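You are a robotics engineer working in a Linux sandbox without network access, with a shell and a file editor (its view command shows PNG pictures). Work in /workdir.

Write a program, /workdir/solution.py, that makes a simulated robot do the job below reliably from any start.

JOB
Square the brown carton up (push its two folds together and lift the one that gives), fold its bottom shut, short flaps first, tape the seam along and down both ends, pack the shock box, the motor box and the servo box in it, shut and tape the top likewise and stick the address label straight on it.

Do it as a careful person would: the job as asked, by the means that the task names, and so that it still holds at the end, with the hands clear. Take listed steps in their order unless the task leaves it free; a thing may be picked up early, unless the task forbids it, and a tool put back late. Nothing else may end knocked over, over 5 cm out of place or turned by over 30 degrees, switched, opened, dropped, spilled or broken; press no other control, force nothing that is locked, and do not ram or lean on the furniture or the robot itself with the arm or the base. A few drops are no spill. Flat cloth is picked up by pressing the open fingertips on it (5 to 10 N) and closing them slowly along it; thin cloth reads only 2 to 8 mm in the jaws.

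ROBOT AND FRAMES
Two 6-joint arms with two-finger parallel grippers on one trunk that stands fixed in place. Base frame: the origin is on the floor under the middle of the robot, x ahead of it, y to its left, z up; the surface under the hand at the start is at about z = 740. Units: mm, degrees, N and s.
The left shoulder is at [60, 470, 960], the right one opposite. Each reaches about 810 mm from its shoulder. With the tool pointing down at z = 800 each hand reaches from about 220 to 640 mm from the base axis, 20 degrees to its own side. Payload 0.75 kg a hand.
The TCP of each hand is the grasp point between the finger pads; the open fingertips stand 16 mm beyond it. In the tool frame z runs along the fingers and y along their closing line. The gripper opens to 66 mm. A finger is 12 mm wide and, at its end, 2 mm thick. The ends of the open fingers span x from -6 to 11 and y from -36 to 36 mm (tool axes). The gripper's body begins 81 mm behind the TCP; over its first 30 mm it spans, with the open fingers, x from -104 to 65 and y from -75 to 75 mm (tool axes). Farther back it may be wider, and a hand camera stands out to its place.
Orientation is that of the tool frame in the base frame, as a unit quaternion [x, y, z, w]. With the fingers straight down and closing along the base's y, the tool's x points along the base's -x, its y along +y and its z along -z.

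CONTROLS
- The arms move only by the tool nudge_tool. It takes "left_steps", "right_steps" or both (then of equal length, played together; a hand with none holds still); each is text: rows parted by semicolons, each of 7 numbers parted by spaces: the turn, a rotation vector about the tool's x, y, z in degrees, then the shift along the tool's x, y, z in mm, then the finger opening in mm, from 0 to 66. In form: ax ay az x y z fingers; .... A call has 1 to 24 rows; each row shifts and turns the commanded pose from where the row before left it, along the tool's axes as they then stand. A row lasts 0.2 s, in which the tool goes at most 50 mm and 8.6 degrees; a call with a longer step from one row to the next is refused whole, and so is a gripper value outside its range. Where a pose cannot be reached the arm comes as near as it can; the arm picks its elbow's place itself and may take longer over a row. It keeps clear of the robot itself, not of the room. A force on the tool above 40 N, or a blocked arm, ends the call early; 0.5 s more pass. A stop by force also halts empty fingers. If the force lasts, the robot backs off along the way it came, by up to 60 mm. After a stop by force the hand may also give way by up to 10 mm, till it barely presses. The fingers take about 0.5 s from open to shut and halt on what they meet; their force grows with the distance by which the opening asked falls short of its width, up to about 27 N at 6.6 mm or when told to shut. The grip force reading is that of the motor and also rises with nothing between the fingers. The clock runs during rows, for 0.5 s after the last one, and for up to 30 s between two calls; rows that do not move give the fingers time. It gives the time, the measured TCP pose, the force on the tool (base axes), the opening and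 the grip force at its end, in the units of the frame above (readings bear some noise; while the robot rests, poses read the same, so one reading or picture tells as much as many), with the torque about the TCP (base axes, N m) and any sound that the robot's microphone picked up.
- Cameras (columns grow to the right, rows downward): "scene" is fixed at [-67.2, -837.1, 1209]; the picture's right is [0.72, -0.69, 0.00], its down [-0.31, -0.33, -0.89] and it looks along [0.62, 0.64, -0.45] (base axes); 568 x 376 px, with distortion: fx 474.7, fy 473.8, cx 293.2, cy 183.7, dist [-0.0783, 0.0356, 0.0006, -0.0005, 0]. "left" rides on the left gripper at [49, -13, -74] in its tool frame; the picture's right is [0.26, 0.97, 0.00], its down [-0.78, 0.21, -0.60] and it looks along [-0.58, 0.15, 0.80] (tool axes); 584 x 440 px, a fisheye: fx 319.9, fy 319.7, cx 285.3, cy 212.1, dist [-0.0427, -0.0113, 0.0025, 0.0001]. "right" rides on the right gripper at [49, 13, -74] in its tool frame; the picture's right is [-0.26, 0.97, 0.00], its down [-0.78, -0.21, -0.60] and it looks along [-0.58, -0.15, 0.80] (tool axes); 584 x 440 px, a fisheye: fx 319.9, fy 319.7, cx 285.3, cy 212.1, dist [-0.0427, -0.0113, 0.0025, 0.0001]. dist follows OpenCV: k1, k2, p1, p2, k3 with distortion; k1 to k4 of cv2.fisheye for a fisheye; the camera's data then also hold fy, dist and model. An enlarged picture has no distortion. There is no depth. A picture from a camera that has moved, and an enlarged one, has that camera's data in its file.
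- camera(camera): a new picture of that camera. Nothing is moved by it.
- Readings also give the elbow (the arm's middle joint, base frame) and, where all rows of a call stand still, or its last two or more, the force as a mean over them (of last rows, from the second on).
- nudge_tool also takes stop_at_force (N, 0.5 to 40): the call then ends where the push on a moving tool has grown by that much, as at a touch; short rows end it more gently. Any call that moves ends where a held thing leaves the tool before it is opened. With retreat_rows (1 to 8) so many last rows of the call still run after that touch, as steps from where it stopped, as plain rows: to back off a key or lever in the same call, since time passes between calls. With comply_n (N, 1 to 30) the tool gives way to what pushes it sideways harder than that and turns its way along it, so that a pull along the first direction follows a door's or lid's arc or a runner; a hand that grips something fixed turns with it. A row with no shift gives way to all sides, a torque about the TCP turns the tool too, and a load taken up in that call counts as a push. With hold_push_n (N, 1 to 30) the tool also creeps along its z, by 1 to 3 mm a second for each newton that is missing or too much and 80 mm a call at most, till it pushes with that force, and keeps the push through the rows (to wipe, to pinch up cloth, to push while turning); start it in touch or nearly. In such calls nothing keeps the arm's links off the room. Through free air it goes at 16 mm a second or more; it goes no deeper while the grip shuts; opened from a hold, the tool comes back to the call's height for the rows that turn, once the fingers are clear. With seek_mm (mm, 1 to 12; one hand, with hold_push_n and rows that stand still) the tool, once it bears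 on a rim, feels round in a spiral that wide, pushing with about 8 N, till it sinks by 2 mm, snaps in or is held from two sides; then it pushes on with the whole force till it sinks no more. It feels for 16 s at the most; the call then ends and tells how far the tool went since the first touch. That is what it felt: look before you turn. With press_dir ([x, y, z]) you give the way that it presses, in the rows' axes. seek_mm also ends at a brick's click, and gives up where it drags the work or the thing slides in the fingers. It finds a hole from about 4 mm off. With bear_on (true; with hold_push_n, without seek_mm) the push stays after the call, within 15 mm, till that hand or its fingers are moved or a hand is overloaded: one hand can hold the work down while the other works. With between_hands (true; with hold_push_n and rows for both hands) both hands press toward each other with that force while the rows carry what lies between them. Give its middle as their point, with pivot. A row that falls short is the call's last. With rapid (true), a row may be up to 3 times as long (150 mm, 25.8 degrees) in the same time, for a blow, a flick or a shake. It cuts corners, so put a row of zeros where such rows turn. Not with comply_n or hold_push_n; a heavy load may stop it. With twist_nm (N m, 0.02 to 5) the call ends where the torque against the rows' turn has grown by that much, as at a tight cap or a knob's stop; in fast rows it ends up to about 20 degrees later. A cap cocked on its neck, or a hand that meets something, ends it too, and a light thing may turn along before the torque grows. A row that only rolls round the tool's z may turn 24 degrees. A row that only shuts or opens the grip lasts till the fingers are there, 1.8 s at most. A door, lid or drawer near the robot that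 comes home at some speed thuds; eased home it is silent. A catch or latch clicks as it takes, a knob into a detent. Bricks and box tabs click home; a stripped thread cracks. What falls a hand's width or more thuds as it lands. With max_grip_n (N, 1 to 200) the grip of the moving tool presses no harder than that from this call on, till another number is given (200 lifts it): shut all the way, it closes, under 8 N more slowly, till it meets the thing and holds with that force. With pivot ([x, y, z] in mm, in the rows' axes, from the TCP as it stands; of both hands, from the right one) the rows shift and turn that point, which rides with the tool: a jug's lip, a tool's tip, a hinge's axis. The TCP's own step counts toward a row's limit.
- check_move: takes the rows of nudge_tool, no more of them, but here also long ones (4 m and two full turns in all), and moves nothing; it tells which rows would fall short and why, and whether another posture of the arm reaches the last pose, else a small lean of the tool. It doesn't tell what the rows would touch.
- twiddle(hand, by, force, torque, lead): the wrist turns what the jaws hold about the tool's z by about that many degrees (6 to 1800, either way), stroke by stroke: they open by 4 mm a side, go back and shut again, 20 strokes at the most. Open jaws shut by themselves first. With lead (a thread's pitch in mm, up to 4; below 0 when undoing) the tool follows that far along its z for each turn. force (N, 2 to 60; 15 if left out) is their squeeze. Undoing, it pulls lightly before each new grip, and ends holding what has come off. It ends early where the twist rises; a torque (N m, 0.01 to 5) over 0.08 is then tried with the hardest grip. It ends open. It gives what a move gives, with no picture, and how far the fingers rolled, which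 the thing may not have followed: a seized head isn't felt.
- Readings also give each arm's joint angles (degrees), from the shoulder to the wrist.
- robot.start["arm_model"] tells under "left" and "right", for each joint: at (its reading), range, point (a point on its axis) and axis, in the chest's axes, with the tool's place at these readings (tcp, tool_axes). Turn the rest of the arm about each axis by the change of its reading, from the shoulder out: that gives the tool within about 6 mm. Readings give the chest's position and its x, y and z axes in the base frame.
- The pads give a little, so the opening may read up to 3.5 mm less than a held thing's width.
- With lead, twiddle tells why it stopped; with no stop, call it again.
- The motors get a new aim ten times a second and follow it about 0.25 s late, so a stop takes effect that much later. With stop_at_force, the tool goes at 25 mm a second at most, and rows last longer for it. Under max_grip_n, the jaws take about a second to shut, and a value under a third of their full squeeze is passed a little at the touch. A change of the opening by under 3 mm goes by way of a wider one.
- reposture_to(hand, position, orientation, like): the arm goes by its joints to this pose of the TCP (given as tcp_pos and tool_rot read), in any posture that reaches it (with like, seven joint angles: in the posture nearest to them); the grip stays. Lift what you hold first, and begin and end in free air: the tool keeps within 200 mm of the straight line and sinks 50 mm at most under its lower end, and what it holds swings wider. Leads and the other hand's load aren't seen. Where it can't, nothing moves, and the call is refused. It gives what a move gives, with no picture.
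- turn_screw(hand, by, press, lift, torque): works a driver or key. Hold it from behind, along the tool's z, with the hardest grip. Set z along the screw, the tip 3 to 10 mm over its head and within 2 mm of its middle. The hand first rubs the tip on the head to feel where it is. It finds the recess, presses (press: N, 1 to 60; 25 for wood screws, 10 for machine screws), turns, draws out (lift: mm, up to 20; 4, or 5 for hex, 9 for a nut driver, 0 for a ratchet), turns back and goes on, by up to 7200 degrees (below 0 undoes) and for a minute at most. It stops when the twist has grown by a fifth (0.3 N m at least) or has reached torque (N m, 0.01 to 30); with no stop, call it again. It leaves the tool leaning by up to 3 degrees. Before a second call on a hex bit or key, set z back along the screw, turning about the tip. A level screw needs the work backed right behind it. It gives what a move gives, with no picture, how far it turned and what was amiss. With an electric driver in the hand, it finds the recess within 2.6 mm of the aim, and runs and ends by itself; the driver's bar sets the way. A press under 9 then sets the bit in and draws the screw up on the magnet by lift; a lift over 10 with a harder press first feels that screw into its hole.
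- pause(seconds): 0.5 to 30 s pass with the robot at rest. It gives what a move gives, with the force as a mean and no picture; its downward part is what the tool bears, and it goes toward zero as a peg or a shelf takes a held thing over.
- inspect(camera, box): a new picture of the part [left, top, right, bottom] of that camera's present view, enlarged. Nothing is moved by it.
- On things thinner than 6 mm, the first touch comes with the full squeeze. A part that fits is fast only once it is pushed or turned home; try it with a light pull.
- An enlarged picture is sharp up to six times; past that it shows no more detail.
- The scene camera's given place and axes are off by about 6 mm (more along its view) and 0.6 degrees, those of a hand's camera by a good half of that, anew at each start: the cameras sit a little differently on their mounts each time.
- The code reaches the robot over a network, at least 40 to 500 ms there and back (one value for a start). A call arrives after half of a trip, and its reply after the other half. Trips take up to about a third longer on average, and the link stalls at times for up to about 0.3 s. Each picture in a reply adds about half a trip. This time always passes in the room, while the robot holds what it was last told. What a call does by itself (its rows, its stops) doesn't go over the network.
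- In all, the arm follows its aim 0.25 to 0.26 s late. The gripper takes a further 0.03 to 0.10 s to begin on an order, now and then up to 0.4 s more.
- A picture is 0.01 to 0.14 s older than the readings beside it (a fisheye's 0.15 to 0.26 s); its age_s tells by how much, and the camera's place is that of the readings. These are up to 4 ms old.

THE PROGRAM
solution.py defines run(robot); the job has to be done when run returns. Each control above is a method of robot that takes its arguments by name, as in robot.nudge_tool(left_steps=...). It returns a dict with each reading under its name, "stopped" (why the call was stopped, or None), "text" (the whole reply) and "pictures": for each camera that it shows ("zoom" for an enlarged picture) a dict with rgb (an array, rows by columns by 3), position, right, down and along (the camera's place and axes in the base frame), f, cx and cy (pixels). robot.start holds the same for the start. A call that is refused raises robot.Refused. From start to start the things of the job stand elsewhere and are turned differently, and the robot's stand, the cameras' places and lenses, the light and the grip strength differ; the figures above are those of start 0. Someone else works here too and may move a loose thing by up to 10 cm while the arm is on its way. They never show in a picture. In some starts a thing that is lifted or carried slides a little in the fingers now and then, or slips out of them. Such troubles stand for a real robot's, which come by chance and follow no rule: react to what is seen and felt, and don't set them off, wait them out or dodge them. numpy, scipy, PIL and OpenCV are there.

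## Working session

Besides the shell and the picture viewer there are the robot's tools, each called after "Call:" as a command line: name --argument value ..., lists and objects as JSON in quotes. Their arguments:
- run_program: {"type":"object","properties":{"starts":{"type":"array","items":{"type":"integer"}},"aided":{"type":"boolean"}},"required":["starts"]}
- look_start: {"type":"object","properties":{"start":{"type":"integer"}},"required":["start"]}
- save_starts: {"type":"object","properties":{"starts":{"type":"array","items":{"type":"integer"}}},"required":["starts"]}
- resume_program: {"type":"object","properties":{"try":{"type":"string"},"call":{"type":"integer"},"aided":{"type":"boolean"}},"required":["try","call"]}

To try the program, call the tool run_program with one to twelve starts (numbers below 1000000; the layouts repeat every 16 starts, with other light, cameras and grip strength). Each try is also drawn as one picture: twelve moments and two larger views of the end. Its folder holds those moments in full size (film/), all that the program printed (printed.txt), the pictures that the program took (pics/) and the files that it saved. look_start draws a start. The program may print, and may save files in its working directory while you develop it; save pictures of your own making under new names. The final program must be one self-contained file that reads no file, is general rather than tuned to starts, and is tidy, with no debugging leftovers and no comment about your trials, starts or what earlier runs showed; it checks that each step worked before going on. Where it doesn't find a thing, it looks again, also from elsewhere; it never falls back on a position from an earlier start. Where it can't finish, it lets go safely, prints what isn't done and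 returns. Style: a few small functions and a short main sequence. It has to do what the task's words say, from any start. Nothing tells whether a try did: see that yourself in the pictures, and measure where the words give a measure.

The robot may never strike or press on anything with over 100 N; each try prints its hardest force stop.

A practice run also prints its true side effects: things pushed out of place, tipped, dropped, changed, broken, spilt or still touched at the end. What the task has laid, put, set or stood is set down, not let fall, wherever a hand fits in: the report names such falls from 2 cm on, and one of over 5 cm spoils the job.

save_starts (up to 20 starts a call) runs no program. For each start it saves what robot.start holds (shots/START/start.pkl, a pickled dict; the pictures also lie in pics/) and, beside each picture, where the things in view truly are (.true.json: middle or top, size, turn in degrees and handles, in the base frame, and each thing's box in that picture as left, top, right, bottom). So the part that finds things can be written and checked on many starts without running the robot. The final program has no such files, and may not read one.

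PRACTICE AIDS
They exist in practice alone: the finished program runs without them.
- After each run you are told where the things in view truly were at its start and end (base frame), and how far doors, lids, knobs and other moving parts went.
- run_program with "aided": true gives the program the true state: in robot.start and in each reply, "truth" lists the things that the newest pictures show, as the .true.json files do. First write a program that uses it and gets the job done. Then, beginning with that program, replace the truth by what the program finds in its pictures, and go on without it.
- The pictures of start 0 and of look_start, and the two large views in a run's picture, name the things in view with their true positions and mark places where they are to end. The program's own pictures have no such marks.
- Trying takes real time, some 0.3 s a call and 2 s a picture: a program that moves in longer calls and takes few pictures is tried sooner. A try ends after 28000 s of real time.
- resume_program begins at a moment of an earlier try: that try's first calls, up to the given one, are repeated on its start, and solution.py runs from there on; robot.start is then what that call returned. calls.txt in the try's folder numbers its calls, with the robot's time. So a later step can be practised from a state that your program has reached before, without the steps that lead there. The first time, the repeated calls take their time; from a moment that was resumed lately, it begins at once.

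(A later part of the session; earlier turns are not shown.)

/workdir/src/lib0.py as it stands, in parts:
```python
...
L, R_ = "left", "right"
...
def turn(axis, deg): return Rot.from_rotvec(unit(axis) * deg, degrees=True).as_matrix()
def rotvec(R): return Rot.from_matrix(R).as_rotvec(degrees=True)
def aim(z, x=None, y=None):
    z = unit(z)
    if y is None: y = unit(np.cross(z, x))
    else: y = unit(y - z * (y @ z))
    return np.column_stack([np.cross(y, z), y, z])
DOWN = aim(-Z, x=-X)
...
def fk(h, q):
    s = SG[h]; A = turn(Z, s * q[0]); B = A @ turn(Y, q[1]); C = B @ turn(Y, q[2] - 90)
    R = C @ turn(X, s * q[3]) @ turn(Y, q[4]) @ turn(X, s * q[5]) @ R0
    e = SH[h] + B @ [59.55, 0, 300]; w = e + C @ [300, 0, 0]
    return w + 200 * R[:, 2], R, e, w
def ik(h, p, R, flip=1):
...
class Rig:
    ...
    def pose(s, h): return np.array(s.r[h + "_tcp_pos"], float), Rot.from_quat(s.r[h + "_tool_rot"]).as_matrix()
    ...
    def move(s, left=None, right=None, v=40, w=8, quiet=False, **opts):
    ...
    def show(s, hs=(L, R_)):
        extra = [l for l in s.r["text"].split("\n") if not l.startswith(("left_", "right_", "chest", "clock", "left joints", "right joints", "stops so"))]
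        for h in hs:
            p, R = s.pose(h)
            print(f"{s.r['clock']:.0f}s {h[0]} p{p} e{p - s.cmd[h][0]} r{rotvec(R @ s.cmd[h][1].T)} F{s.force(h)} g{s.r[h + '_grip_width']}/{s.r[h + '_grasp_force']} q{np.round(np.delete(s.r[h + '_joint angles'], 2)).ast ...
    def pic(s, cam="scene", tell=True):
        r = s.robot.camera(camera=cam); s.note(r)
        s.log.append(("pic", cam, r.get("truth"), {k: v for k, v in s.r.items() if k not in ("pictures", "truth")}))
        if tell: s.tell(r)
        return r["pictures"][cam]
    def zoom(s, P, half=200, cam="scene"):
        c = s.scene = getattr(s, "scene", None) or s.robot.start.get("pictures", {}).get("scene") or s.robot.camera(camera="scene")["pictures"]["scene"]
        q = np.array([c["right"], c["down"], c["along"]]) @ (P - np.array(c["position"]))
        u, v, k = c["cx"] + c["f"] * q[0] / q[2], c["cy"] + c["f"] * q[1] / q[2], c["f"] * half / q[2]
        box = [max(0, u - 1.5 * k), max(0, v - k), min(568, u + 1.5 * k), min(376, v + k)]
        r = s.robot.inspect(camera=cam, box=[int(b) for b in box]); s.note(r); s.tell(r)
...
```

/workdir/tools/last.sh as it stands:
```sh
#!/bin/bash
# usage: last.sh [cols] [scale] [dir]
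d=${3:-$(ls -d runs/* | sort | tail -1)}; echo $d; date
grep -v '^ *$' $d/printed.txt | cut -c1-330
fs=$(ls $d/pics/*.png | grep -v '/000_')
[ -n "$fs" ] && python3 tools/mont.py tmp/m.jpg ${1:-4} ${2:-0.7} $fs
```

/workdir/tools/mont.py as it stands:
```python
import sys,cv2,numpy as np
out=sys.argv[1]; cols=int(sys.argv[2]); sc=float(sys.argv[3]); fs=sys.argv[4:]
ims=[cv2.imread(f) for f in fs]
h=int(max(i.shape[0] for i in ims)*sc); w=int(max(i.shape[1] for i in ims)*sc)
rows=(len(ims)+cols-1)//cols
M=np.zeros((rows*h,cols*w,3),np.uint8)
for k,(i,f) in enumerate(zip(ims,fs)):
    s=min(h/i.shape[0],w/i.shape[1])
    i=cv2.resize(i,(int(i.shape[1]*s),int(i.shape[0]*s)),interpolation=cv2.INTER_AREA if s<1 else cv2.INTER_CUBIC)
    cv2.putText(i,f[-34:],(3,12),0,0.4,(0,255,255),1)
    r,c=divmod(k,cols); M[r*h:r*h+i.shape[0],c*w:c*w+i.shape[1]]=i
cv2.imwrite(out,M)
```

View /workdir/tmp/m.jpg

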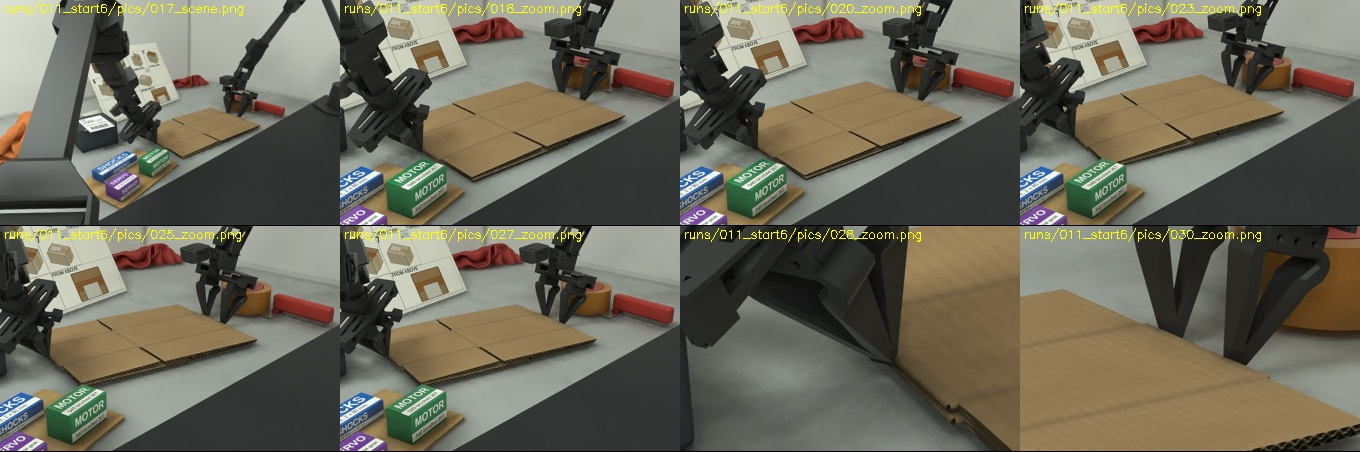

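```bash
cd /workdir; cat >> src/lib0.py <<'E'

KJ = np.array([1.1, 6.0, 4.0, 1.2, 1.1, 0.2])
def jac(h, q):
    p, R, _, _ = fk(h, q); J = []
    for d in np.eye(6) * 0.01:
        p2, R2, _, _ = fk(h, q + d); J.append(np.r_[(p2 - p) / 1000 / np.radians(.01), rotvec(R2 @ R.T) / .01])
    return np.array(J).T
def pushing(h, p, R, F):
    q = ik(h, p, R)
    return fk(h, q + jac(h, q)[:3].T @ F / KJ)[:2]
E
cat > src/e1.py <<'E'
def main(g):
    c=np.array([422,-100,740.]);u=-turn(Z,-91)@X; a=np.cross(u,Z)
    pl=c+u*(105+22)+Z*11; pr=c-u*(255+20)+Z*18
    RL=aim(-Z-0.85*u,x=-a); RR=aim(-Z+0.85*u,x=-u); R1=aim(-Z+0.1*u,x=-u)
    g.move((g.cmd[L][0],RL,0),(pr+Z*150,R1,50),quiet=1)
    g.move(right=(pr+Z*20,R1),quiet=1); g.move(right=[(pr-Z*3,R1),(pr+u*45-Z*3,R1)],v=8)
    g.move(right=(pr+u*15,RR),w=4)
    g.zoom(c-u*75+Z*50)
    c=np.array(g.truth['brown carton']['centre']); c[2]=740
    if c[0]>500: c=np.array([422,-72,740.])
    else: u=-turn(Z,g.truth['brown carton']['yaw'])@X
    pl=c+u*(105+22)+Z*11; pr=c-u*(255+20)+Z*18
    g.move((pl+Z*150,RL,0),(pr,RR),quiet=1)
    g.move((pl+Z*25,),quiet=1)
    g.move((pl-Z*2,),(pr-Z*2,),v=8)
    g.zoom(g.pose(L)[0],40);g.zoom(g.pose(R_)[0],40)
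    for f,h in ((8,0),(22,0),(24,25),(26,50)):
        g.move(pushing(L,pl-u*6,RL,-u*f),pushing(R_,pr+u*3+Z*h,RR,u*f),v=5)
        g.zoom(g.pose(L)[0],40);g.zoom(g.pose(R_)[0],40)
    g.zoom(c-u*75+Z*50)
E
cat src/lib0.py src/e1.py > solution.py; python3 tools/dry.py 6
```

```text
call 2 {('right', 'finger', 'red tape gun'): 1}
call 3 {('right', 'finger', 'red tape gun'): -4}
call 4 {('right', 'cam', 'red tape gun'): -26, ('right', 'finger', 'red tape gun'): -18, ('right', 'rail', 'red tape gun'): 2}
call 6 {('right', 'rail', 'red tape gun'): 2, ('right', 'cam', 'red tape gun'): -26, ('right', 'finger', 'red tape gun'): -15}
call 8 {('left', 'rail', 'shock box'): -9, ('right', 'rail', 'red tape gun'): 0, ('right', 'cam', 'red tape gun'): -27, ('right', 'finger', 'red tape gun'): -11, ('left', 'cam', 'motor box'): -4, ('left', 'housing', 'address label'): 0}
call 11 {('left', 'rail', 'shock box'): -12, ('left', 'cam', 'motor box'): -3, ('left', 'housing', 'address label'): 1, ('right', 'rail', 'red tape gun'): 0, ('right', 'cam', 'red tape gun'): -26, ('right', 'finger', 'red tape gun'): -9, ('left', 'finger', 'motor box'): 5}
call 14 {('left', 'rail', 'shock box'): 0, ('left', 'cam', 'motor box'): 2, ('left', 'finger', 'motor box'): 2, ('right', 'cam', 'red tape gun'): -22, ('right', 'finger', 'red tape gun'): 3, ('left', 'rail', 'motor box'): -6}
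call 17 {('left', 'rail', 'motor box'): -9, ('right', 'cam', 'red tape gun'): -4}
call 20 {('left', 'rail', 'motor box'): -11}
```

```bash
cd /workdir; sed -i 's/^GUN={/GUN={10:([465,-575,769],-2),/' tools/dry.py; cat > src/e1.py <<'E'
def main(g):
    T=g.truth
    c=np.array(T['brown carton']['centre']); c[2]=740
    u=-turn(Z,T['brown carton']['yaw'])@X; a=np.cross(u,Z)
    m=c-u*75+Z*26; R=aim(-Z,y=u)
    g.move(right=[(m+Z*50,R,66)],quiet=1); g.move(right=(m-Z*6,),v=10,quiet=1)
    m2=np.array([375,-245,760.]); g.move(right=(m2,DOWN),v=10); g.move(right=(m2+Z*150,),quiet=1)
    g.pic(R_)
    c=np.array(T['inside']['top']); c[2]=740; u=-turn(Z,T['inside']['yaw'])@X; a=np.cross(u,Z); c+=a*45
    if c[1]<-220: c=np.array([385,-170,740.]);u=Y;a=X
    RL=aim(-Z-0.85*u+0.1*a,x=-a); RR=aim(-Z+0.85*u,x=-u)
    pl=c+u*(105+22)+Z*11; pr=c-u*(255+20)+Z*18
    g.move((g.cmd[L][0],RL,0),(pr+Z*150,RR,50),quiet=1)
    g.move((pl+Z*150,RL,0),quiet=1)
    g.move((pl+Z*25,),(pr+Z*25,),quiet=1)
    g.move((pl-Z*2,),(pr-Z*2,),v=8)
    for f,h in ((8,0),(22,0),(24,25),(26,50)):
        g.move(pushing(L,pl-u*6,RL,-u*f),pushing(R_,pr+u*3+Z*h,RR,u*f),v=5)
        g.pic(L);g.pic(R_)
    g.zoom(c-u*75+Z*50)
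E
cat src/lib0.py src/e1.py > solution.py; python3 tools/dry.py 10
```

```text
call 8 {('right', 'cam', 'red tape gun'): -7, ('right', 'finger', 'red tape gun'): 6}
call 9 {('right', 'cam', 'red tape gun'): -27, ('right', 'finger', 'red tape gun'): -8, ('left', 'housing', 'address label'): 2, ('right', 'rail', 'red tape gun'): 1}
call 10 {('left', 'housing', 'address label'): 3, ('right', 'rail', 'red tape gun'): 3, ('right', 'cam', 'red tape gun'): -24, ('right', 'finger', 'red tape gun'): -6}
call 13 {('right', 'cam', 'red tape gun'): -15}
call 16 {('right', 'cam', 'red tape gun'): 1}
```

Call:
run_program --starts '[10]' --aided true

```text
start 10: the program ran to its end; ended at 31 s after 22 calls; force stops 0; side effects: none; picture: runs/012_start10/film.png
truly, at the start (base frame, mm): brown carton middle [432.0, -230.0, 742.0], turned -99.0 degrees; shock box middle [412.0, 208.0, 758.0], turned -92.0 degrees; brown carton inside top [388.0, -223.0, 818.0], turned -99.0 degrees; motor box middle [330.0, 150.0, 767.0], turned -92.0 degrees; servo box middle [334.0, 266.0, 762.0], turned -92.0 degrees; address label middle [536.0, 26.0, 815.0], turned -87.0 degrees; brown carton left bottom flap middle [353.0, -187.0, 748.0], turned to 0.0 degrees (shut 90.0, open 0.0); brown carton front bottom flap middle [345.0, -216.0, 742.0], turned to 0.0 degrees (shut 90.0, open 0.0); brown carton left wall middle [437.0, -201.0, 748.0], turned to 2.0 degrees (shut 90.0, open 0.0); spares board middle [370.0, 199.0, 743.0], turned -92.0 degrees; brown carton back bottom flap middle [321.0, -364.0, 751.0], turned to 0.0 degrees (shut 90.0, open 0.0); brown carton back wall middle [408.0, -378.0, 751.0], turned to 178.0 degrees (shut 90.0, open 0.0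); brown carton left top flap middle [521.0, -214.0, 748.0], turned to 0.0 degrees (shut 90.0, open 0.0); brown carton front top flap middle [520.0, -244.0, 742.0], turned to 0.0 degrees (shut 90.0, open 0.0); label feeder middle [562.0, 28.0, 777.0], turned -87.0 degrees; brown carton back top flap middle [496.0, -392.0, 751.0], turned to 0.0 degrees (shut 90.0, open 0.0)
truly, at the end (base frame, mm): brown carton middle [348.0, -223.0, 742.0], turned -72.0 degrees; shock box middle [412.0, 208.0, 758.0], turned -92.0 degrees; brown carton inside top [306.0, -238.0, 818.0], turned -72.0 degrees; motor box middle [330.0, 150.0, 767.0], turned -92.0 degrees; servo box middle [334.0, 266.0, 762.0], turned -92.0 degrees; address label middle [536.0, 26.0, 815.0], turned -87.0 degrees; brown carton back wall middle [395.0, -366.0, 751.0], turned to 178.0 degrees (shut 90.0, open 0.0); brown carton back bottom flap middle [311.0, -394.0, 751.0], turned to -0.0 degrees (shut 90.0, open 0.0); brown carton left wall middle [338.0, -195.0, 748.0], turned to 2.0 degrees (shut 90.0, open 0.0); brown carton left bottom flap middle [258.0, -222.0, 748.0], turned to 0.0 degrees (shut 90.0, open 0.0); brown carton left top flap middle [419.0, -168.0, 748.0], turned to 0.0 degrees (shut 90.0, open 0.0); brown carton right top flap middle [486.0, -367.0, 744.0], turned to 0.2 degrees (shut 90.0, open 0.0); brown carton back top flap middle [480.0, -337.0, 751.0], turned to -0.0 degrees (shut 90.0, open 0.0); brown carton front bottom flap middle [264.0, -252.0, 742.0], turned to 0.1 degrees (shut 90.0, open 0.0); brown carton front top flap middle [432.0, -195.0, 742.0], turned to 0.1 degrees (shut 90.0, open 0.0); red tape gun middle [437.0, -571.0, 769.0], turned -3.0 degrees
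truly, parts that move: brown carton left bottom flap turns from 90 (shut) to 0 (open) degrees: 0 at the start, 0 to 0 on the way, 0 at the end; brown carton front bottom flap turns from 90 (shut) to 0 (open) degrees: 0 at the start, 0 to 0.1 on the way, 0.1 at the end; brown carton left wall turns from 90 (shut) to 0 (open) degrees: 2 at the start, 2 to 2 on the way, 2 at the end; brown carton back bottom flap turns from 90 (shut) to 0 (open) degrees: 0 at the start, 0 to 0 on the way, -0 at the end; brown carton back wall turns from 90 (shut) to 0 (open) degrees: 178 at the start, 178 to 178 on the way, 178 at the end; brown carton left top flap turns from 90 (shut) to 0 (open) degrees: 0 at the start, 0 to 0 on the way, 0 at the end; brown carton front top flap turns from 90 (shut) to 0 (open) degrees: 0 at the start, 0 to 0.1 on the way, 0.1 at the end; brown carton back top flap turns from 90 (shut) to 0 (open) degrees: 0 at the start, 0 to 0 on the way, -0 at the end
[ 0.4  0.1 -0.4] F[ 3.5 -0.2 -4.5] g50.3/0.0 q[ -12   28  126   53   56 -147]
   T: carton[ 348 -223  742] y-72.0 t0 in[ 306 -238  818]
   T:
29s l p[ 318.9 -112.4  768.4] e[ 0.3  2.  -1.5] r[0.6 0.1 0.3] F[-3.5  5.4  1.7] g0.0/25.5 q[59 54 72 54 28  7]
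29s r p[ 361.8 -398.6  810.3] e[ 0.5  2.8 -2.6] r[ 0.9  0.2 -0.3] F[ 3.5 -0.5 -3.8] g50.3/0.0 q[ -12   23  127   51   60 -144]
   T:
   T:
   T:
```

```bash
cd /workdir; tools/last.sh 4 0.7
```

```text
runs/012_start10
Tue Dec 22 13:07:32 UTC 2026
7s r p[ 388.6 -251.6  767.9] e[13.6 -6.6  7.9] r[ 0.5 -1.3 -0.6] F[ 6.9 -2.  11.9] g66.2/0.1 q[ 34  28 111   0  39  34]
   T: carton[ 389 -179  742] y-93.0 t0 bbf=0 btf=0 bw=178 fbf=0 ftf=0 in[ 344 -177  818] lbf=0 ltf=0 lw=2
17s l p[396.5 -54.3 761.7] e[ 0.9 -1.8 12.7] r[-0.4  0.1 -0.2] F[-6.8 10.9 13.2] g0.0/26.0 q[50 53 75 54 29  5]
17s r p[ 373.1 -450.5  758.7] e[-1.4  3.5  2.7] r[ 0.9  0.  -0.4] F[-2.   1.8  2.3] g49.9/0.1 q[ -20   31  125   53   52 -151]
19s l p[399.1 -59.7 761.9] e[26.3 17.2  5.1] r[ 0.  -0.1  2.7] F[-4.8 17.1  9.2] g0.0/25.8 q[50 53 73 54 28  6]
19s r p[ 374.2 -446.1  759.1] e[  3.2 -10.9  -0.4] r[-0.2 -0.6 -2.1] F[ 0.2 -9.6 -1.4] g49.9/0.0 q[ -19   32  125   54   52 -151]
   T: carton[ 391 -178  742] y-93.0 t0 in[ 347 -176  819] gun[ 437 -571  769] y-3.0 t0
   T: rbf=0 rtf=0 rw=2
23s l p[398.2 -61.8 762.4] e[67.2 44.8 -4.6] r[ 1.5 -0.1  6.4] F[-4.1 32.6  9.7] g0.0/25.7 q[51 54 73 53 28  7]
23s r p[ 374.4 -443.4  761.7] e[ 11.5 -35.   -0.7] r[-1.1 -0.5 -7.2] F[  2.1 -25.9   0.9] g50.1/0.5 q[ -19   32  125   54   53 -150]
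   T: carton[ 390 -180  743] y-93.0 t1 in[ 346 -178  820]
   T:
26s l p[ 325.3 -108.9  767.9] e[ 0.5  1.6 -0.6] r[0.4 0.1 0.2] F[-2.9  5.5  2.8] g0.0/25.9 q[58 54 72 54 28  7]
26s r p[ 362.8 -401.3  784.3] e[ 0.8  3.6 -3.4] r[ 0.4  0.1 -0.4] F[ 3.5 -0.2 -4.5] g50.3/0.0 q[ -12   28  126   53   56 -147]
   T: carton[ 348 -223  742] y-72.0 t0 in[ 306 -238  818]
   T:
29s l p[ 318.9 -112.4  768.4] e[ 0.3  2.  -1.5] r[0.6 0.1 0.3] F[-3.5  5.4  1.7] g0.0/25.5 q[59 54 72 54 28  7]
29s r p[ 361.8 -398.6  810.3] e[ 0.5  2.8 -2.6] r[ 0.9  0.2 -0.3] F[ 3.5 -0.5 -3.8] g50.3/0.0 q[ -12   23  127   51   60 -144]
   T:
   T:
   T:
```

View /workdir/tmp/m.jpg

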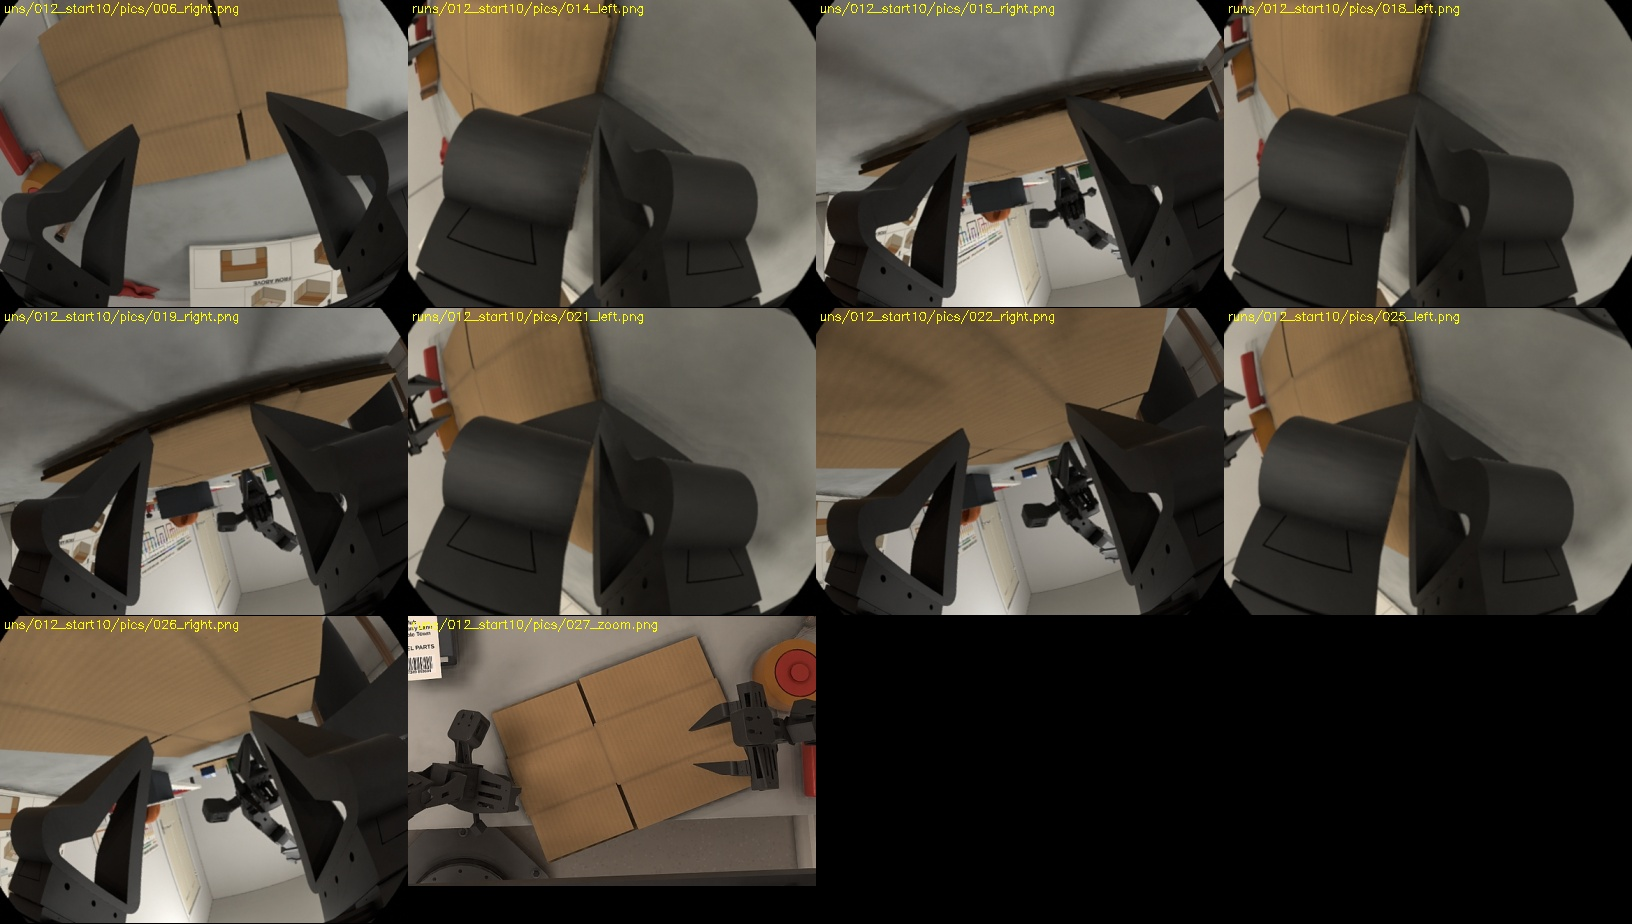

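```bash
cd /workdir; sed -n 9,15p runs/012_start10/calls.txt; cat > src/e1.py <<'E'
def main(g):
    g.robot.inspect(camera=L,box=[240,95,320,175])
    g.robot.inspect(camera=R_,box=[170,140,250,220])
    g.robot.inspect(camera=R_,box=[325,100,405,180])
    g.robot.inspect(camera="scene",box=[225,165,320,230])
    g.show()
    g.move((g.cmd[L][0]+np.array([75,75,30]),),(g.cmd[R_][0]+np.array([10,-45,0]),))
    g.move(right=(g.cmd[R_][0]+np.array([-75,0,0]),None,66))
    g.pic(R_)
    g.robot.inspect(camera=R_,box=[170,100,290,220])
E
cat src/lib0.py src/e1.py > solution.py
```

```text
9 16.9 s nudge_tool
10 19.1 s nudge_tool
11 19.4 s camera
12 19.9 s camera
13 23.0 s nudge_tool
14 23.3 s camera
15 23.7 s camera
```

Call:
resume_program --try "runs/012_start10" --call 13

```text
start 10: the simulator could not run this start; take another
```

```bash
cd /workdir; tools/last.sh 3 0.8
```

```text
runs/012_start10
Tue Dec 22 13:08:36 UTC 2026
7s r p[ 388.6 -251.6  767.9] e[13.6 -6.6  7.9] r[ 0.5 -1.3 -0.6] F[ 6.9 -2.  11.9] g66.2/0.1 q[ 34  28 111   0  39  34]
   T: carton[ 389 -179  742] y-93.0 t0 bbf=0 btf=0 bw=178 fbf=0 ftf=0 in[ 344 -177  818] lbf=0 ltf=0 lw=2
17s l p[396.5 -54.3 761.7] e[ 0.9 -1.8 12.7] r[-0.4  0.1 -0.2] F[-6.8 10.9 13.2] g0.0/26.0 q[50 53 75 54 29  5]
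17s r p[ 373.1 -450.5  758.7] e[-1.4  3.5  2.7] r[ 0.9  0.  -0.4] F[-2.   1.8  2.3] g49.9/0.1 q[ -20   31  125   53   52 -151]
19s l p[399.1 -59.7 761.9] e[26.3 17.2  5.1] r[ 0.  -0.1  2.7] F[-4.8 17.1  9.2] g0.0/25.8 q[50 53 73 54 28  6]
19s r p[ 374.2 -446.1  759.1] e[  3.2 -10.9  -0.4] r[-0.2 -0.6 -2.1] F[ 0.2 -9.6 -1.4] g49.9/0.0 q[ -19   32  125   54   52 -151]
   T: carton[ 391 -178  742] y-93.0 t0 in[ 347 -176  819] gun[ 437 -571  769] y-3.0 t0
   T: rbf=0 rtf=0 rw=2
23s l p[398.2 -61.8 762.4] e[67.2 44.8 -4.6] r[ 1.5 -0.1  6.4] F[-4.1 32.6  9.7] g0.0/25.7 q[51 54 73 53 28  7]
23s r p[ 374.4 -443.4  761.7] e[ 11.5 -35.   -0.7] r[-1.1 -0.5 -7.2] F[  2.1 -25.9   0.9] g50.1/0.5 q[ -19   32  125   54   53 -150]
   T: carton[ 390 -180  743] y-93.0 t1 in[ 346 -178  820]
   T:
26s l p[ 325.3 -108.9  767.9] e[ 0.5  1.6 -0.6] r[0.4 0.1 0.2] F[-2.9  5.5  2.8] g0.0/25.9 q[58 54 72 54 28  7]
26s r p[ 362.8 -401.3  784.3] e[ 0.8  3.6 -3.4] r[ 0.4  0.1 -0.4] F[ 3.5 -0.2 -4.5] g50.3/0.0 q[ -12   28  126   53   56 -147]
   T: carton[ 348 -223  742] y-72.0 t0 in[ 306 -238  818]
   T:
29s l p[ 318.9 -112.4  768.4] e[ 0.3  2.  -1.5] r[0.6 0.1 0.3] F[-3.5  5.4  1.7] g0.0/25.5 q[59 54 72 54 28  7]
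29s r p[ 361.8 -398.6  810.3] e[ 0.5  2.8 -2.6] r[ 0.9  0.2 -0.3] F[ 3.5 -0.5 -3.8] g50.3/0.0 q[ -12   23  127   51   60 -144]
   T:
   T:
   T:
```

View /workdir/tmp/m.jpg

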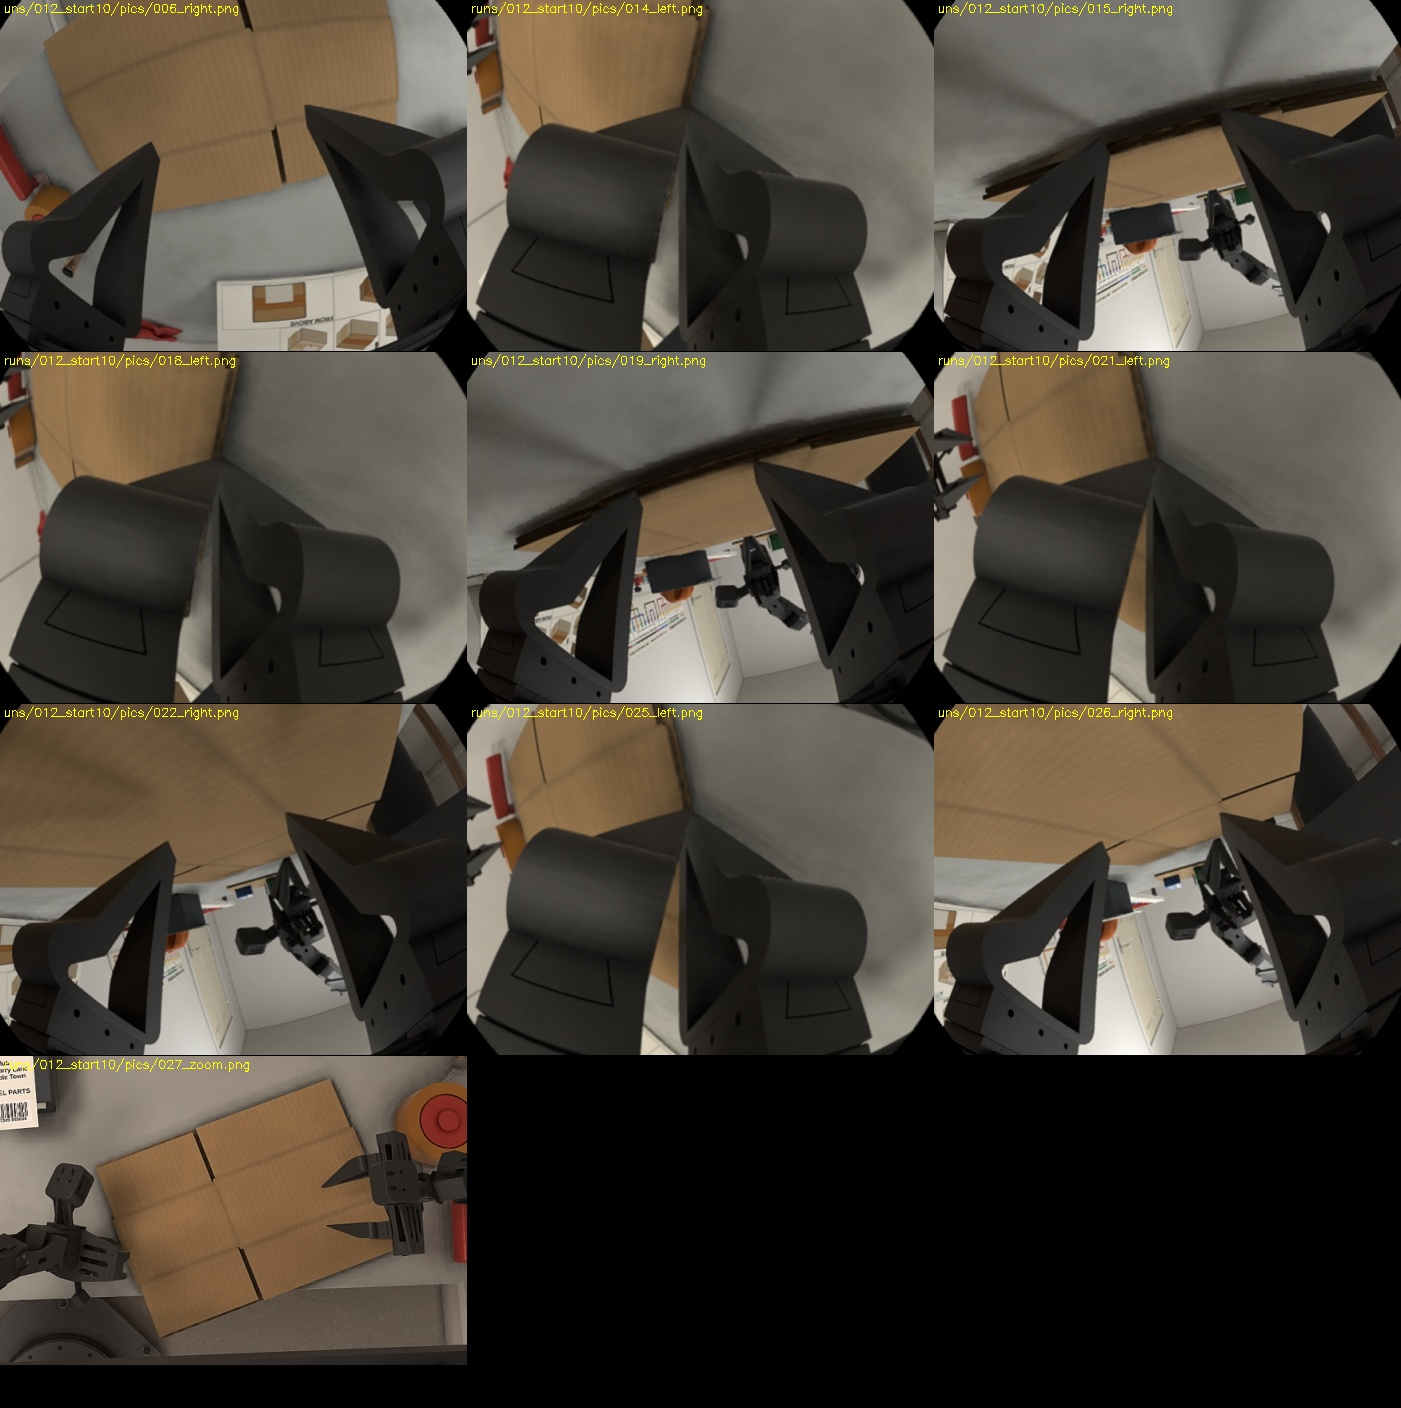

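Call:
resume_program --try "runs/012_start10" --call 13 --aided true

```text
start 10: the program ran to its end; ended at 28 s after 8 calls; force stops 0; side effects: none; picture: runs/014_start10/film.png
truly, at the start (base frame, mm): brown carton middle [432.0, -230.0, 742.0], turned -99.0 degrees; shock box middle [412.0, 208.0, 758.0], turned -92.0 degrees; brown carton inside top [388.0, -223.0, 818.0], turned -99.0 degrees; motor box middle [330.0, 150.0, 767.0], turned -92.0 degrees; servo box middle [334.0, 266.0, 762.0], turned -92.0 degrees; address label middle [536.0, 26.0, 815.0], turned -87.0 degrees; brown carton left bottom flap middle [353.0, -187.0, 748.0], turned to 0.0 degrees (shut 90.0, open 0.0); brown carton front bottom flap middle [345.0, -216.0, 742.0], turned to 0.0 degrees (shut 90.0, open 0.0); brown carton left wall middle [437.0, -201.0, 748.0], turned to 2.0 degrees (shut 90.0, open 0.0); spares board middle [370.0, 199.0, 743.0], turned -92.0 degrees; brown carton back bottom flap middle [321.0, -364.0, 751.0], turned to 0.0 degrees (shut 90.0, open 0.0); brown carton back wall middle [408.0, -378.0, 751.0], turned to 178.0 degrees (shut 90.0, open 0.0); brown carton left top flap middle [521.0, -214.0, 748.0], turned to 0.0 degrees (shut 90.0, open 0.0); brown carton front top flap middle [520.0, -244.0, 742.0], turned to 0.0 degrees (shut 90.0, open 0.0); label feeder middle [562.0, 28.0, 777.0], turned -87.0 degrees; brown carton back top flap middle [496.0, -392.0, 751.0], turned to 0.0 degrees (shut 90.0, open 0.0)
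truly, at the end (base frame, mm): brown carton middle [381.0, -177.0, 742.0], turned -91.0 degrees; shock box middle [412.0, 208.0, 758.0], turned -92.0 degrees; brown carton inside top [336.0, -175.0, 818.0], turned -91.0 degrees; motor box middle [330.0, 150.0, 767.0], turned -92.0 degrees; servo box middle [334.0, 266.0, 762.0], turned -92.0 degrees; address label middle [536.0, 26.0, 815.0], turned -87.0 degrees; brown carton right bottom flap middle [291.0, -354.0, 744.0], turned to 0.0 degrees (shut 90.0, open 0.0); brown carton left wall middle [382.0, -147.0, 748.0], turned to 2.0 degrees (shut 90.0, open 0.0); brown carton right wall middle [376.0, -357.0, 744.0], turned to 2.0 degrees (shut 90.0, open 0.0); brown carton left top flap middle [467.0, -149.0, 748.0], turned to 0.0 degrees (shut 90.0, open 0.0); brown carton back bottom flap middle [288.0, -324.0, 751.0], turned to 0.0 degrees (shut 90.0, open 0.0); brown carton back wall middle [377.0, -326.0, 751.0], turned to 178.0 degrees (shut 90.0, open 0.0); brown carton left bottom flap middle [297.0, -144.0, 748.0], turned to 0.0 degrees (shut 90.0, open 0.0); brown carton front top flap middle [470.0, -179.0, 742.0], turned to 0.0 degrees (shut 90.0, open 0.0); label feeder middle [562.0, 28.0, 777.0], turned -87.0 degrees; brown carton right top flap middle [461.0, -359.0, 744.0], turned to -0.0 degrees (shut 90.0, open 0.0)
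truly, parts that move: brown carton left bottom flap turns from 90 (shut) to 0 (open) degrees: 0 at the start, 0 to 0 on the way, 0 at the end; brown carton front bottom flap turns from 90 (shut) to 0 (open) degrees: 0 at the start, 0 to 0.1 on the way, 0.1 at the end; brown carton left wall turns from 90 (shut) to 0 (open) degrees: 2 at the start, 2 to 2 on the way, 2 at the end; brown carton back bottom flap turns from 90 (shut) to 0 (open) degrees: 0 at the start, 0 to 0 on the way, 0 at the end; brown carton back wall turns from 90 (shut) to 0 (open) degrees: 178 at the start, 178 to 178 on the way, 178 at the end; brown carton left top flap turns from 90 (shut) to 0 (open) degrees: 0 at the start, 0 to 0 on the way, 0 at the end; brown carton front top flap turns from 90 (shut) to 0 (open) degrees: 0 at the start, 0 to 0.1 on the way, 0 at the end; brown carton back top flap turns from 90 (shut) to 0 (open) degrees: 0 at the start, 0 to 0 on the way, 0 at the end
.3 -3.1] g0.0/26.2 q[46 51 73 54 37  0]
26s r p[ 378.6 -445.9  763.6] e[-5.6 42.4  1.9] r[1.9 0.1 6.9] F[-4.7  2.1  2.2] g50.0/0.1 q[ -19   34  120   48   59 -150]
27s r p[ 306.9 -456.4  761.9] e[-2.3 31.9  0.2] r[2.4 0.6 7. ] F[ 2.3 -1.1 -4.4] g66.2/0.0 q[ -26   30  133   48   55 -160]
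   T: carton[ 381 -177  742] y-91.0 t0 bbf=0 bw=178 ftf=0 in[ 336 -175  818] lbf=0 ltf=0 lw=2 rbf=0 rtf=0 rw=2
```

```bash
cd /workdir; cat > tools/gam.py <<'E'
import cv2,numpy as np,sys
i=cv2.imread('tmp/m.jpg'); cv2.imwrite('tmp/m.jpg',(255*(i/255.)**0.55).astype(np.uint8))
E
tools/last.sh 3 0.75 >/dev/null; python3 tools/gam.py
```

```text
(no output)
```

View /workdir/tmp/m.jpg

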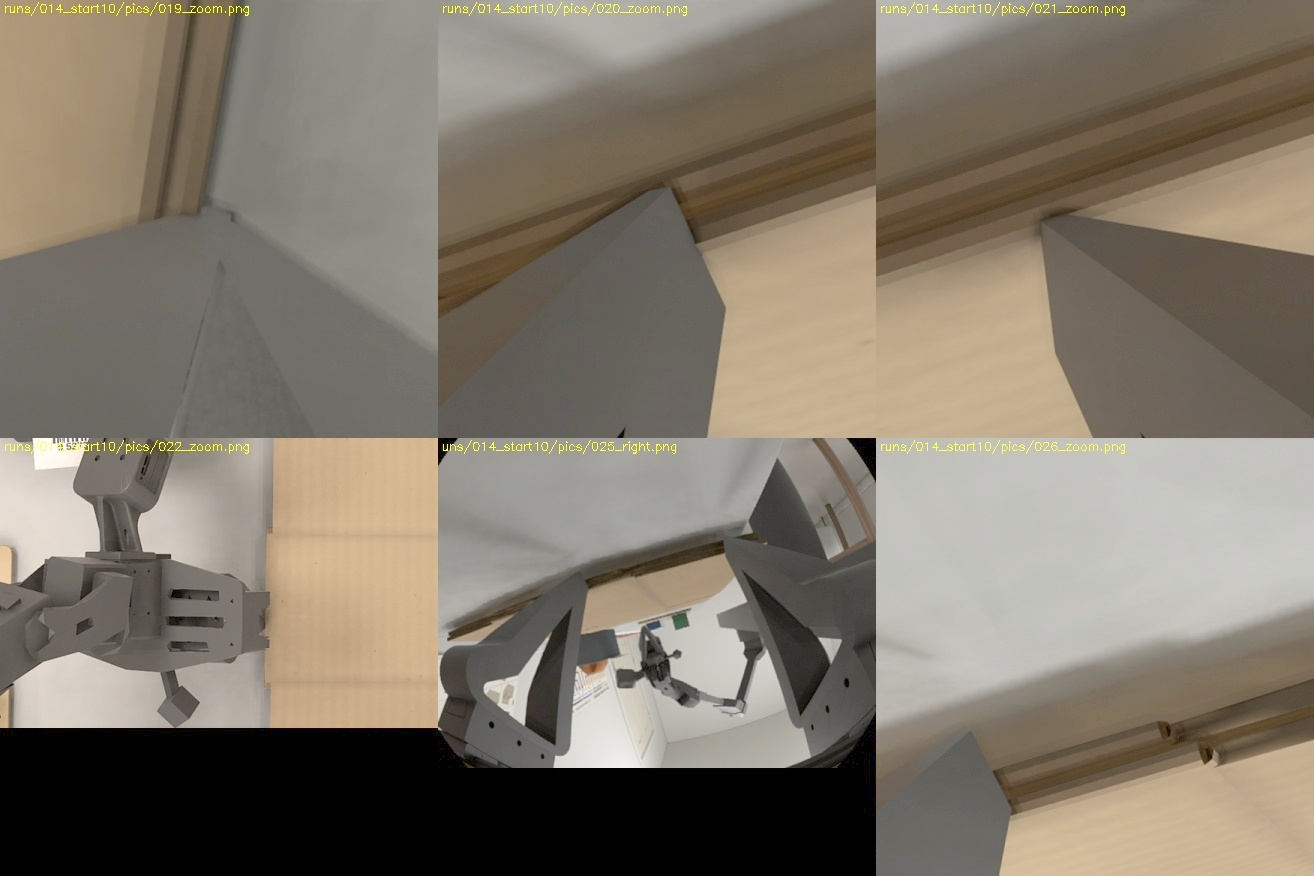

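```bash
cd /workdir; cat > src/e1.py <<'E'
def main(g):
    c=np.array([389,-179,740.]);u=-turn(Z,-93)@X; a=np.cross(u,Z)
    RL=aim(-Z-0.8*u,x=-a); RR=aim(-Z+0.8*u,x=-a)
    def at(R,tip,gap,sgn):   # pose that puts the lower finger's tip at tip
        return tip-R@[3,sgn*(gap/2+2),16]
    fl=c+u*107; fr=c-u*257
    g.move((g.cmd[L][0],RL,4),(fr-u*20+Z*150,RR,10),quiet=1)
    g.move((fl+u*25+Z*150,RL),quiet=1)
    for gl,gr in ((4,11),):
        pl=at(RL,fl+u*(gl+4)*.78,gl,1); pr=at(RR,fr-u*(gr+4)*.78,gr,-1)
        g.move((pl+u*15+Z*30,RL,gl),(pr-u*15+Z*30,RR,gr),quiet=1)
        g.move((pl+u*15,),(pr-u*15-Z*4,),v=8)
        g.move(pushing(L,pl+Z*2,RL,-u*8),pushing(R_,pr-Z*2,RR,u*8),v=5)
        g.robot.inspect(camera=L,box=[240,95,320,175]); g.robot.inspect(camera=R_,box=[255,95,335,175])
        pl=g.pose(L)[0]; pr=g.pose(R_)[0]
        for f,h in ((14,20),(22,25),(28,25)):
            g.move(pushing(L,pl,RL,-u*f),pushing(R_,pr+Z*h,RR,u*f),v=5)
            g.robot.inspect(camera=L,box=[240,95,320,175]); g.robot.inspect(camera=R_,box=[255,95,335,175])
            g.pic(R_)
E
cat src/lib0.py src/e1.py > solution.py; python3 tools/dry.py 10
```

```text
call 3 {('right', 'rail', 'red tape gun'): -1, ('right', 'finger', 'red tape gun'): 2}
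call 4 {('right', 'rail', 'red tape gun'): -29, ('right', 'finger', 'red tape gun'): -16, ('right', 'cam', 'red tape gun'): -8, ('left', 'housing', 'address label'): 2, ('left', 'housing', 'label feeder'): -1}
call 5 {('left', 'housing', 'address label'): 0, ('left', 'housing', 'label feeder'): -1, ('right', 'rail', 'red tape gun'): -27, ('right', 'cam', 'red tape gun'): -8, ('right', 'finger', 'red tape gun'): -16}
call 8 {('left', 'housing', 'address label'): 6, ('right', 'rail', 'red tape gun'): -26, ('right', 'cam', 'red tape gun'): 9, ('right', 'finger', 'red tape gun'): 5}
call 12 {('right', 'rail', 'red tape gun'): -3}
call 16 {('right', 'rail', 'red tape gun'): 4}
```

Call:
resume_program --try "runs/012_start10" --call 4 --aided true

```text
start 10: the program ran to its end; ended at 30 s after 19 calls; force stops 0; side effects: none; picture: runs/015_start10/film.png
truly, at the start (base frame, mm): brown carton middle [432.0, -230.0, 742.0], turned -99.0 degrees; shock box middle [412.0, 208.0, 758.0], turned -92.0 degrees; brown carton inside top [388.0, -223.0, 818.0], turned -99.0 degrees; motor box middle [330.0, 150.0, 767.0], turned -92.0 degrees; servo box middle [334.0, 266.0, 762.0], turned -92.0 degrees; address label middle [536.0, 26.0, 815.0], turned -87.0 degrees; brown carton left bottom flap middle [353.0, -187.0, 748.0], turned to 0.0 degrees (shut 90.0, open 0.0); brown carton front bottom flap middle [345.0, -216.0, 742.0], turned to 0.0 degrees (shut 90.0, open 0.0); brown carton left wall middle [437.0, -201.0, 748.0], turned to 2.0 degrees (shut 90.0, open 0.0); spares board middle [370.0, 199.0, 743.0], turned -92.0 degrees; brown carton back bottom flap middle [321.0, -364.0, 751.0], turned to 0.0 degrees (shut 90.0, open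 0.0); brown carton back wall middle [408.0, -378.0, 751.0], turned to 178.0 degrees (shut 90.0, open 0.0); brown carton left top flap middle [521.0, -214.0, 748.0], turned to 0.0 degrees (shut 90.0, open 0.0); brown carton front top flap middle [520.0, -244.0, 742.0], turned to 0.0 degrees (shut 90.0, open 0.0); label feeder middle [562.0, 28.0, 777.0], turned -87.0 degrees; brown carton back top flap middle [496.0, -392.0, 751.0], turned to 0.0 degrees (shut 90.0, open 0.0)
truly, at the end (base frame, mm): brown carton middle [353.0, -225.0, 742.0], turned -71.0 degrees; shock box middle [412.0, 208.0, 758.0], turned -92.0 degrees; brown carton inside top [310.0, -240.0, 818.0], turned -71.0 degrees; motor box middle [330.0, 150.0, 767.0], turned -92.0 degrees; servo box middle [334.0, 266.0, 762.0], turned -92.0 degrees; address label middle [536.0, 26.0, 815.0], turned -87.0 degrees; brown carton back wall middle [401.0, -367.0, 751.0], turned to 178.0 degrees (shut 90.0, open 0.0); brown carton back bottom flap middle [317.0, -396.0, 751.0], turned to 0.0 degrees (shut 90.0, open 0.0); brown carton left wall middle [343.0, -197.0, 748.0], turned to 2.0 degrees (shut 90.0, open 0.0); brown carton left bottom flap middle [263.0, -224.0, 748.0], turned to 0.0 degrees (shut 90.0, open 0.0); brown carton front bottom flap middle [269.0, -254.0, 742.0], turned to 0.1 degrees (shut 90.0, open 0.0); brown carton back top flap middle [485.0, -339.0, 751.0], turned to 0.0 degrees (shut 90.0, open 0.0); brown carton left top flap middle [423.0, -170.0, 748.0], turned to 0.0 degrees (shut 90.0, open 0.0); brown carton front top flap middle [437.0, -197.0, 742.0], turned to 0.1 degrees (shut 90.0, open 0.0); red tape gun middle [437.0, -572.0, 769.0], turned -3.0 degrees; label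 feeder middle [562.0, 28.0, 777.0], turned -87.0 degrees
truly, parts that move: brown carton left bottom flap turns from 90 (shut) to 0 (open) degrees: 0 at the start, 0 to 0 on the way, 0 at the end; brown carton front bottom flap turns from 90 (shut) to 0 (open) degrees: 0 at the start, 0 to 0.1 on the way, 0.1 at the end; brown carton left wall turns from 90 (shut) to 0 (open) degrees: 2 at the start, 2 to 2 on the way, 2 at the end; brown carton back bottom flap turns from 90 (shut) to 0 (open) degrees: 0 at the start, 0 to 0 on the way, 0 at the end; brown carton back wall turns from 90 (shut) to 0 (open) degrees: 178 at the start, 178 to 178 on the way, 178 at the end; brown carton left top flap turns from 90 (shut) to 0 (open) degrees: 0 at the start, 0 to 0 on the way, 0 at the end; brown carton front top flap turns from 90 (shut) to 0 (open) degrees: 0 at the start, 0 to 0.1 on the way, 0.1 at the end; brown carton back top flap turns from 90 (shut) to 0 (open) degrees: 0 at the start, 0 to 0 on the way, 0 at the end
-389.2  800.9] e[5.2 1.6 6.6] r[ 1.1 -0.8 -0.4] F[ 4.1 -0.7 -3.1] g10.7/0.1 q[-10  24 126  53  56 -53]
   T: carton[ 353 -225  742] y-71.0 t0 in[ 310 -240  818]
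28s l p[ 294.7 -128.4  774.4] e[ -1.5   3.8 -11.4] r[1.5 0.5 0.2] F[-1.5  2.3 -1. ] g3.8/0.1 q[61 55 67 46 34 18]
28s r p[ 368.3 -377.9  802.2] e[4.  1.5 6.7] r[ 1.  -0.6 -0.4] F[ 4.1 -0.5 -3.9] g10.7/0.1 q[ -8  24 126  53  56 -53]
   T:
```

```bash
cd /workdir; tools/last.sh 6 0.42; python3 tools/gam.py
```

```text
runs/015_start10
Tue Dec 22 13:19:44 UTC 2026
15s l p[398.9 -46.7 764.2] e[-0.2 -2.5  9.2] r[-0.4 -0.  -0.3] F[-3.9  5.4  6.8] g3.5/0.1 q[48 53 72 50 36  9]
15s r p[ 380.6 -461.3  764.8] e[ 3.7  5.3 11.6] r[ 1.2 -0.7  0.1] F[-4.6  1.8  6.3] g10.7/0.0 q[-21  31 124  50  53 -60]
18s l p[375.6 -76.4 764.4] e[-0.3  1.6  1.6] r[ 0.2 -0.1  0.1] F[-4.7  5.   3.4] g3.5/0.0 q[52 55 68 47 36 13]
18s r p[ 381.2 -433.8  765. ] e[7.2 1.8 8.3] r[ 1.1 -1.2 -0.2] F[ 2.9 -0.8 -1.1] g10.7/0.0 q[-16  31 124  53  52 -60]
22s l p[ 336.5 -102.   766.1] e[-0.8  3.8 -8.9] r[ 1.   0.7 -0. ] F[-1.2  3.  -1.4] g3.5/0.0 q[57 55 67 46 34 17]
22s r p[ 379.3 -403.9  794.1] e[5.5 2.2 6.4] r[ 0.9 -1.1 -0.2] F[ 4.3 -0.8 -4.5] g10.7/0.1 q[-12  25 126  53  54 -54]
   T: carton[ 360 -218  744] y-76.0 t1 bbf=0 btf=0 bw=178 fbf=0 ftf=0 in[ 317 -230  821] lbf=0 ltf=0 lw=2 gun[ 437 -572  769] y-3.0 t0
25s l p[ 314.6 -116.5  770.4] e[  0.5   4.8 -10.7] r[1.2 0.3 0.1] F[-1.9  2.9 -0.4] g3.8/0.1 q[59 55 67 47 34 16]
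25s r p[ 373.9 -389.2  800.9] e[5.2 1.6 6.6] r[ 1.1 -0.8 -0.4] F[ 4.1 -0.7 -3.1] g10.7/0.1 q[-10  24 126  53  56 -53]
   T: carton[ 353 -225  742] y-71.0 t0 in[ 310 -240  818]
28s l p[ 294.7 -128.4  774.4] e[ -1.5   3.8 -11.4] r[1.5 0.5 0.2] F[-1.5  2.3 -1. ] g3.8/0.1 q[61 55 67 46 34 18]
28s r p[ 368.3 -377.9  802.2] e[4.  1.5 6.7] r[ 1.  -0.6 -0.4] F[ 4.1 -0.5 -3.9] g10.7/0.1 q[ -8  24 126  53  56 -53]
   T:
```

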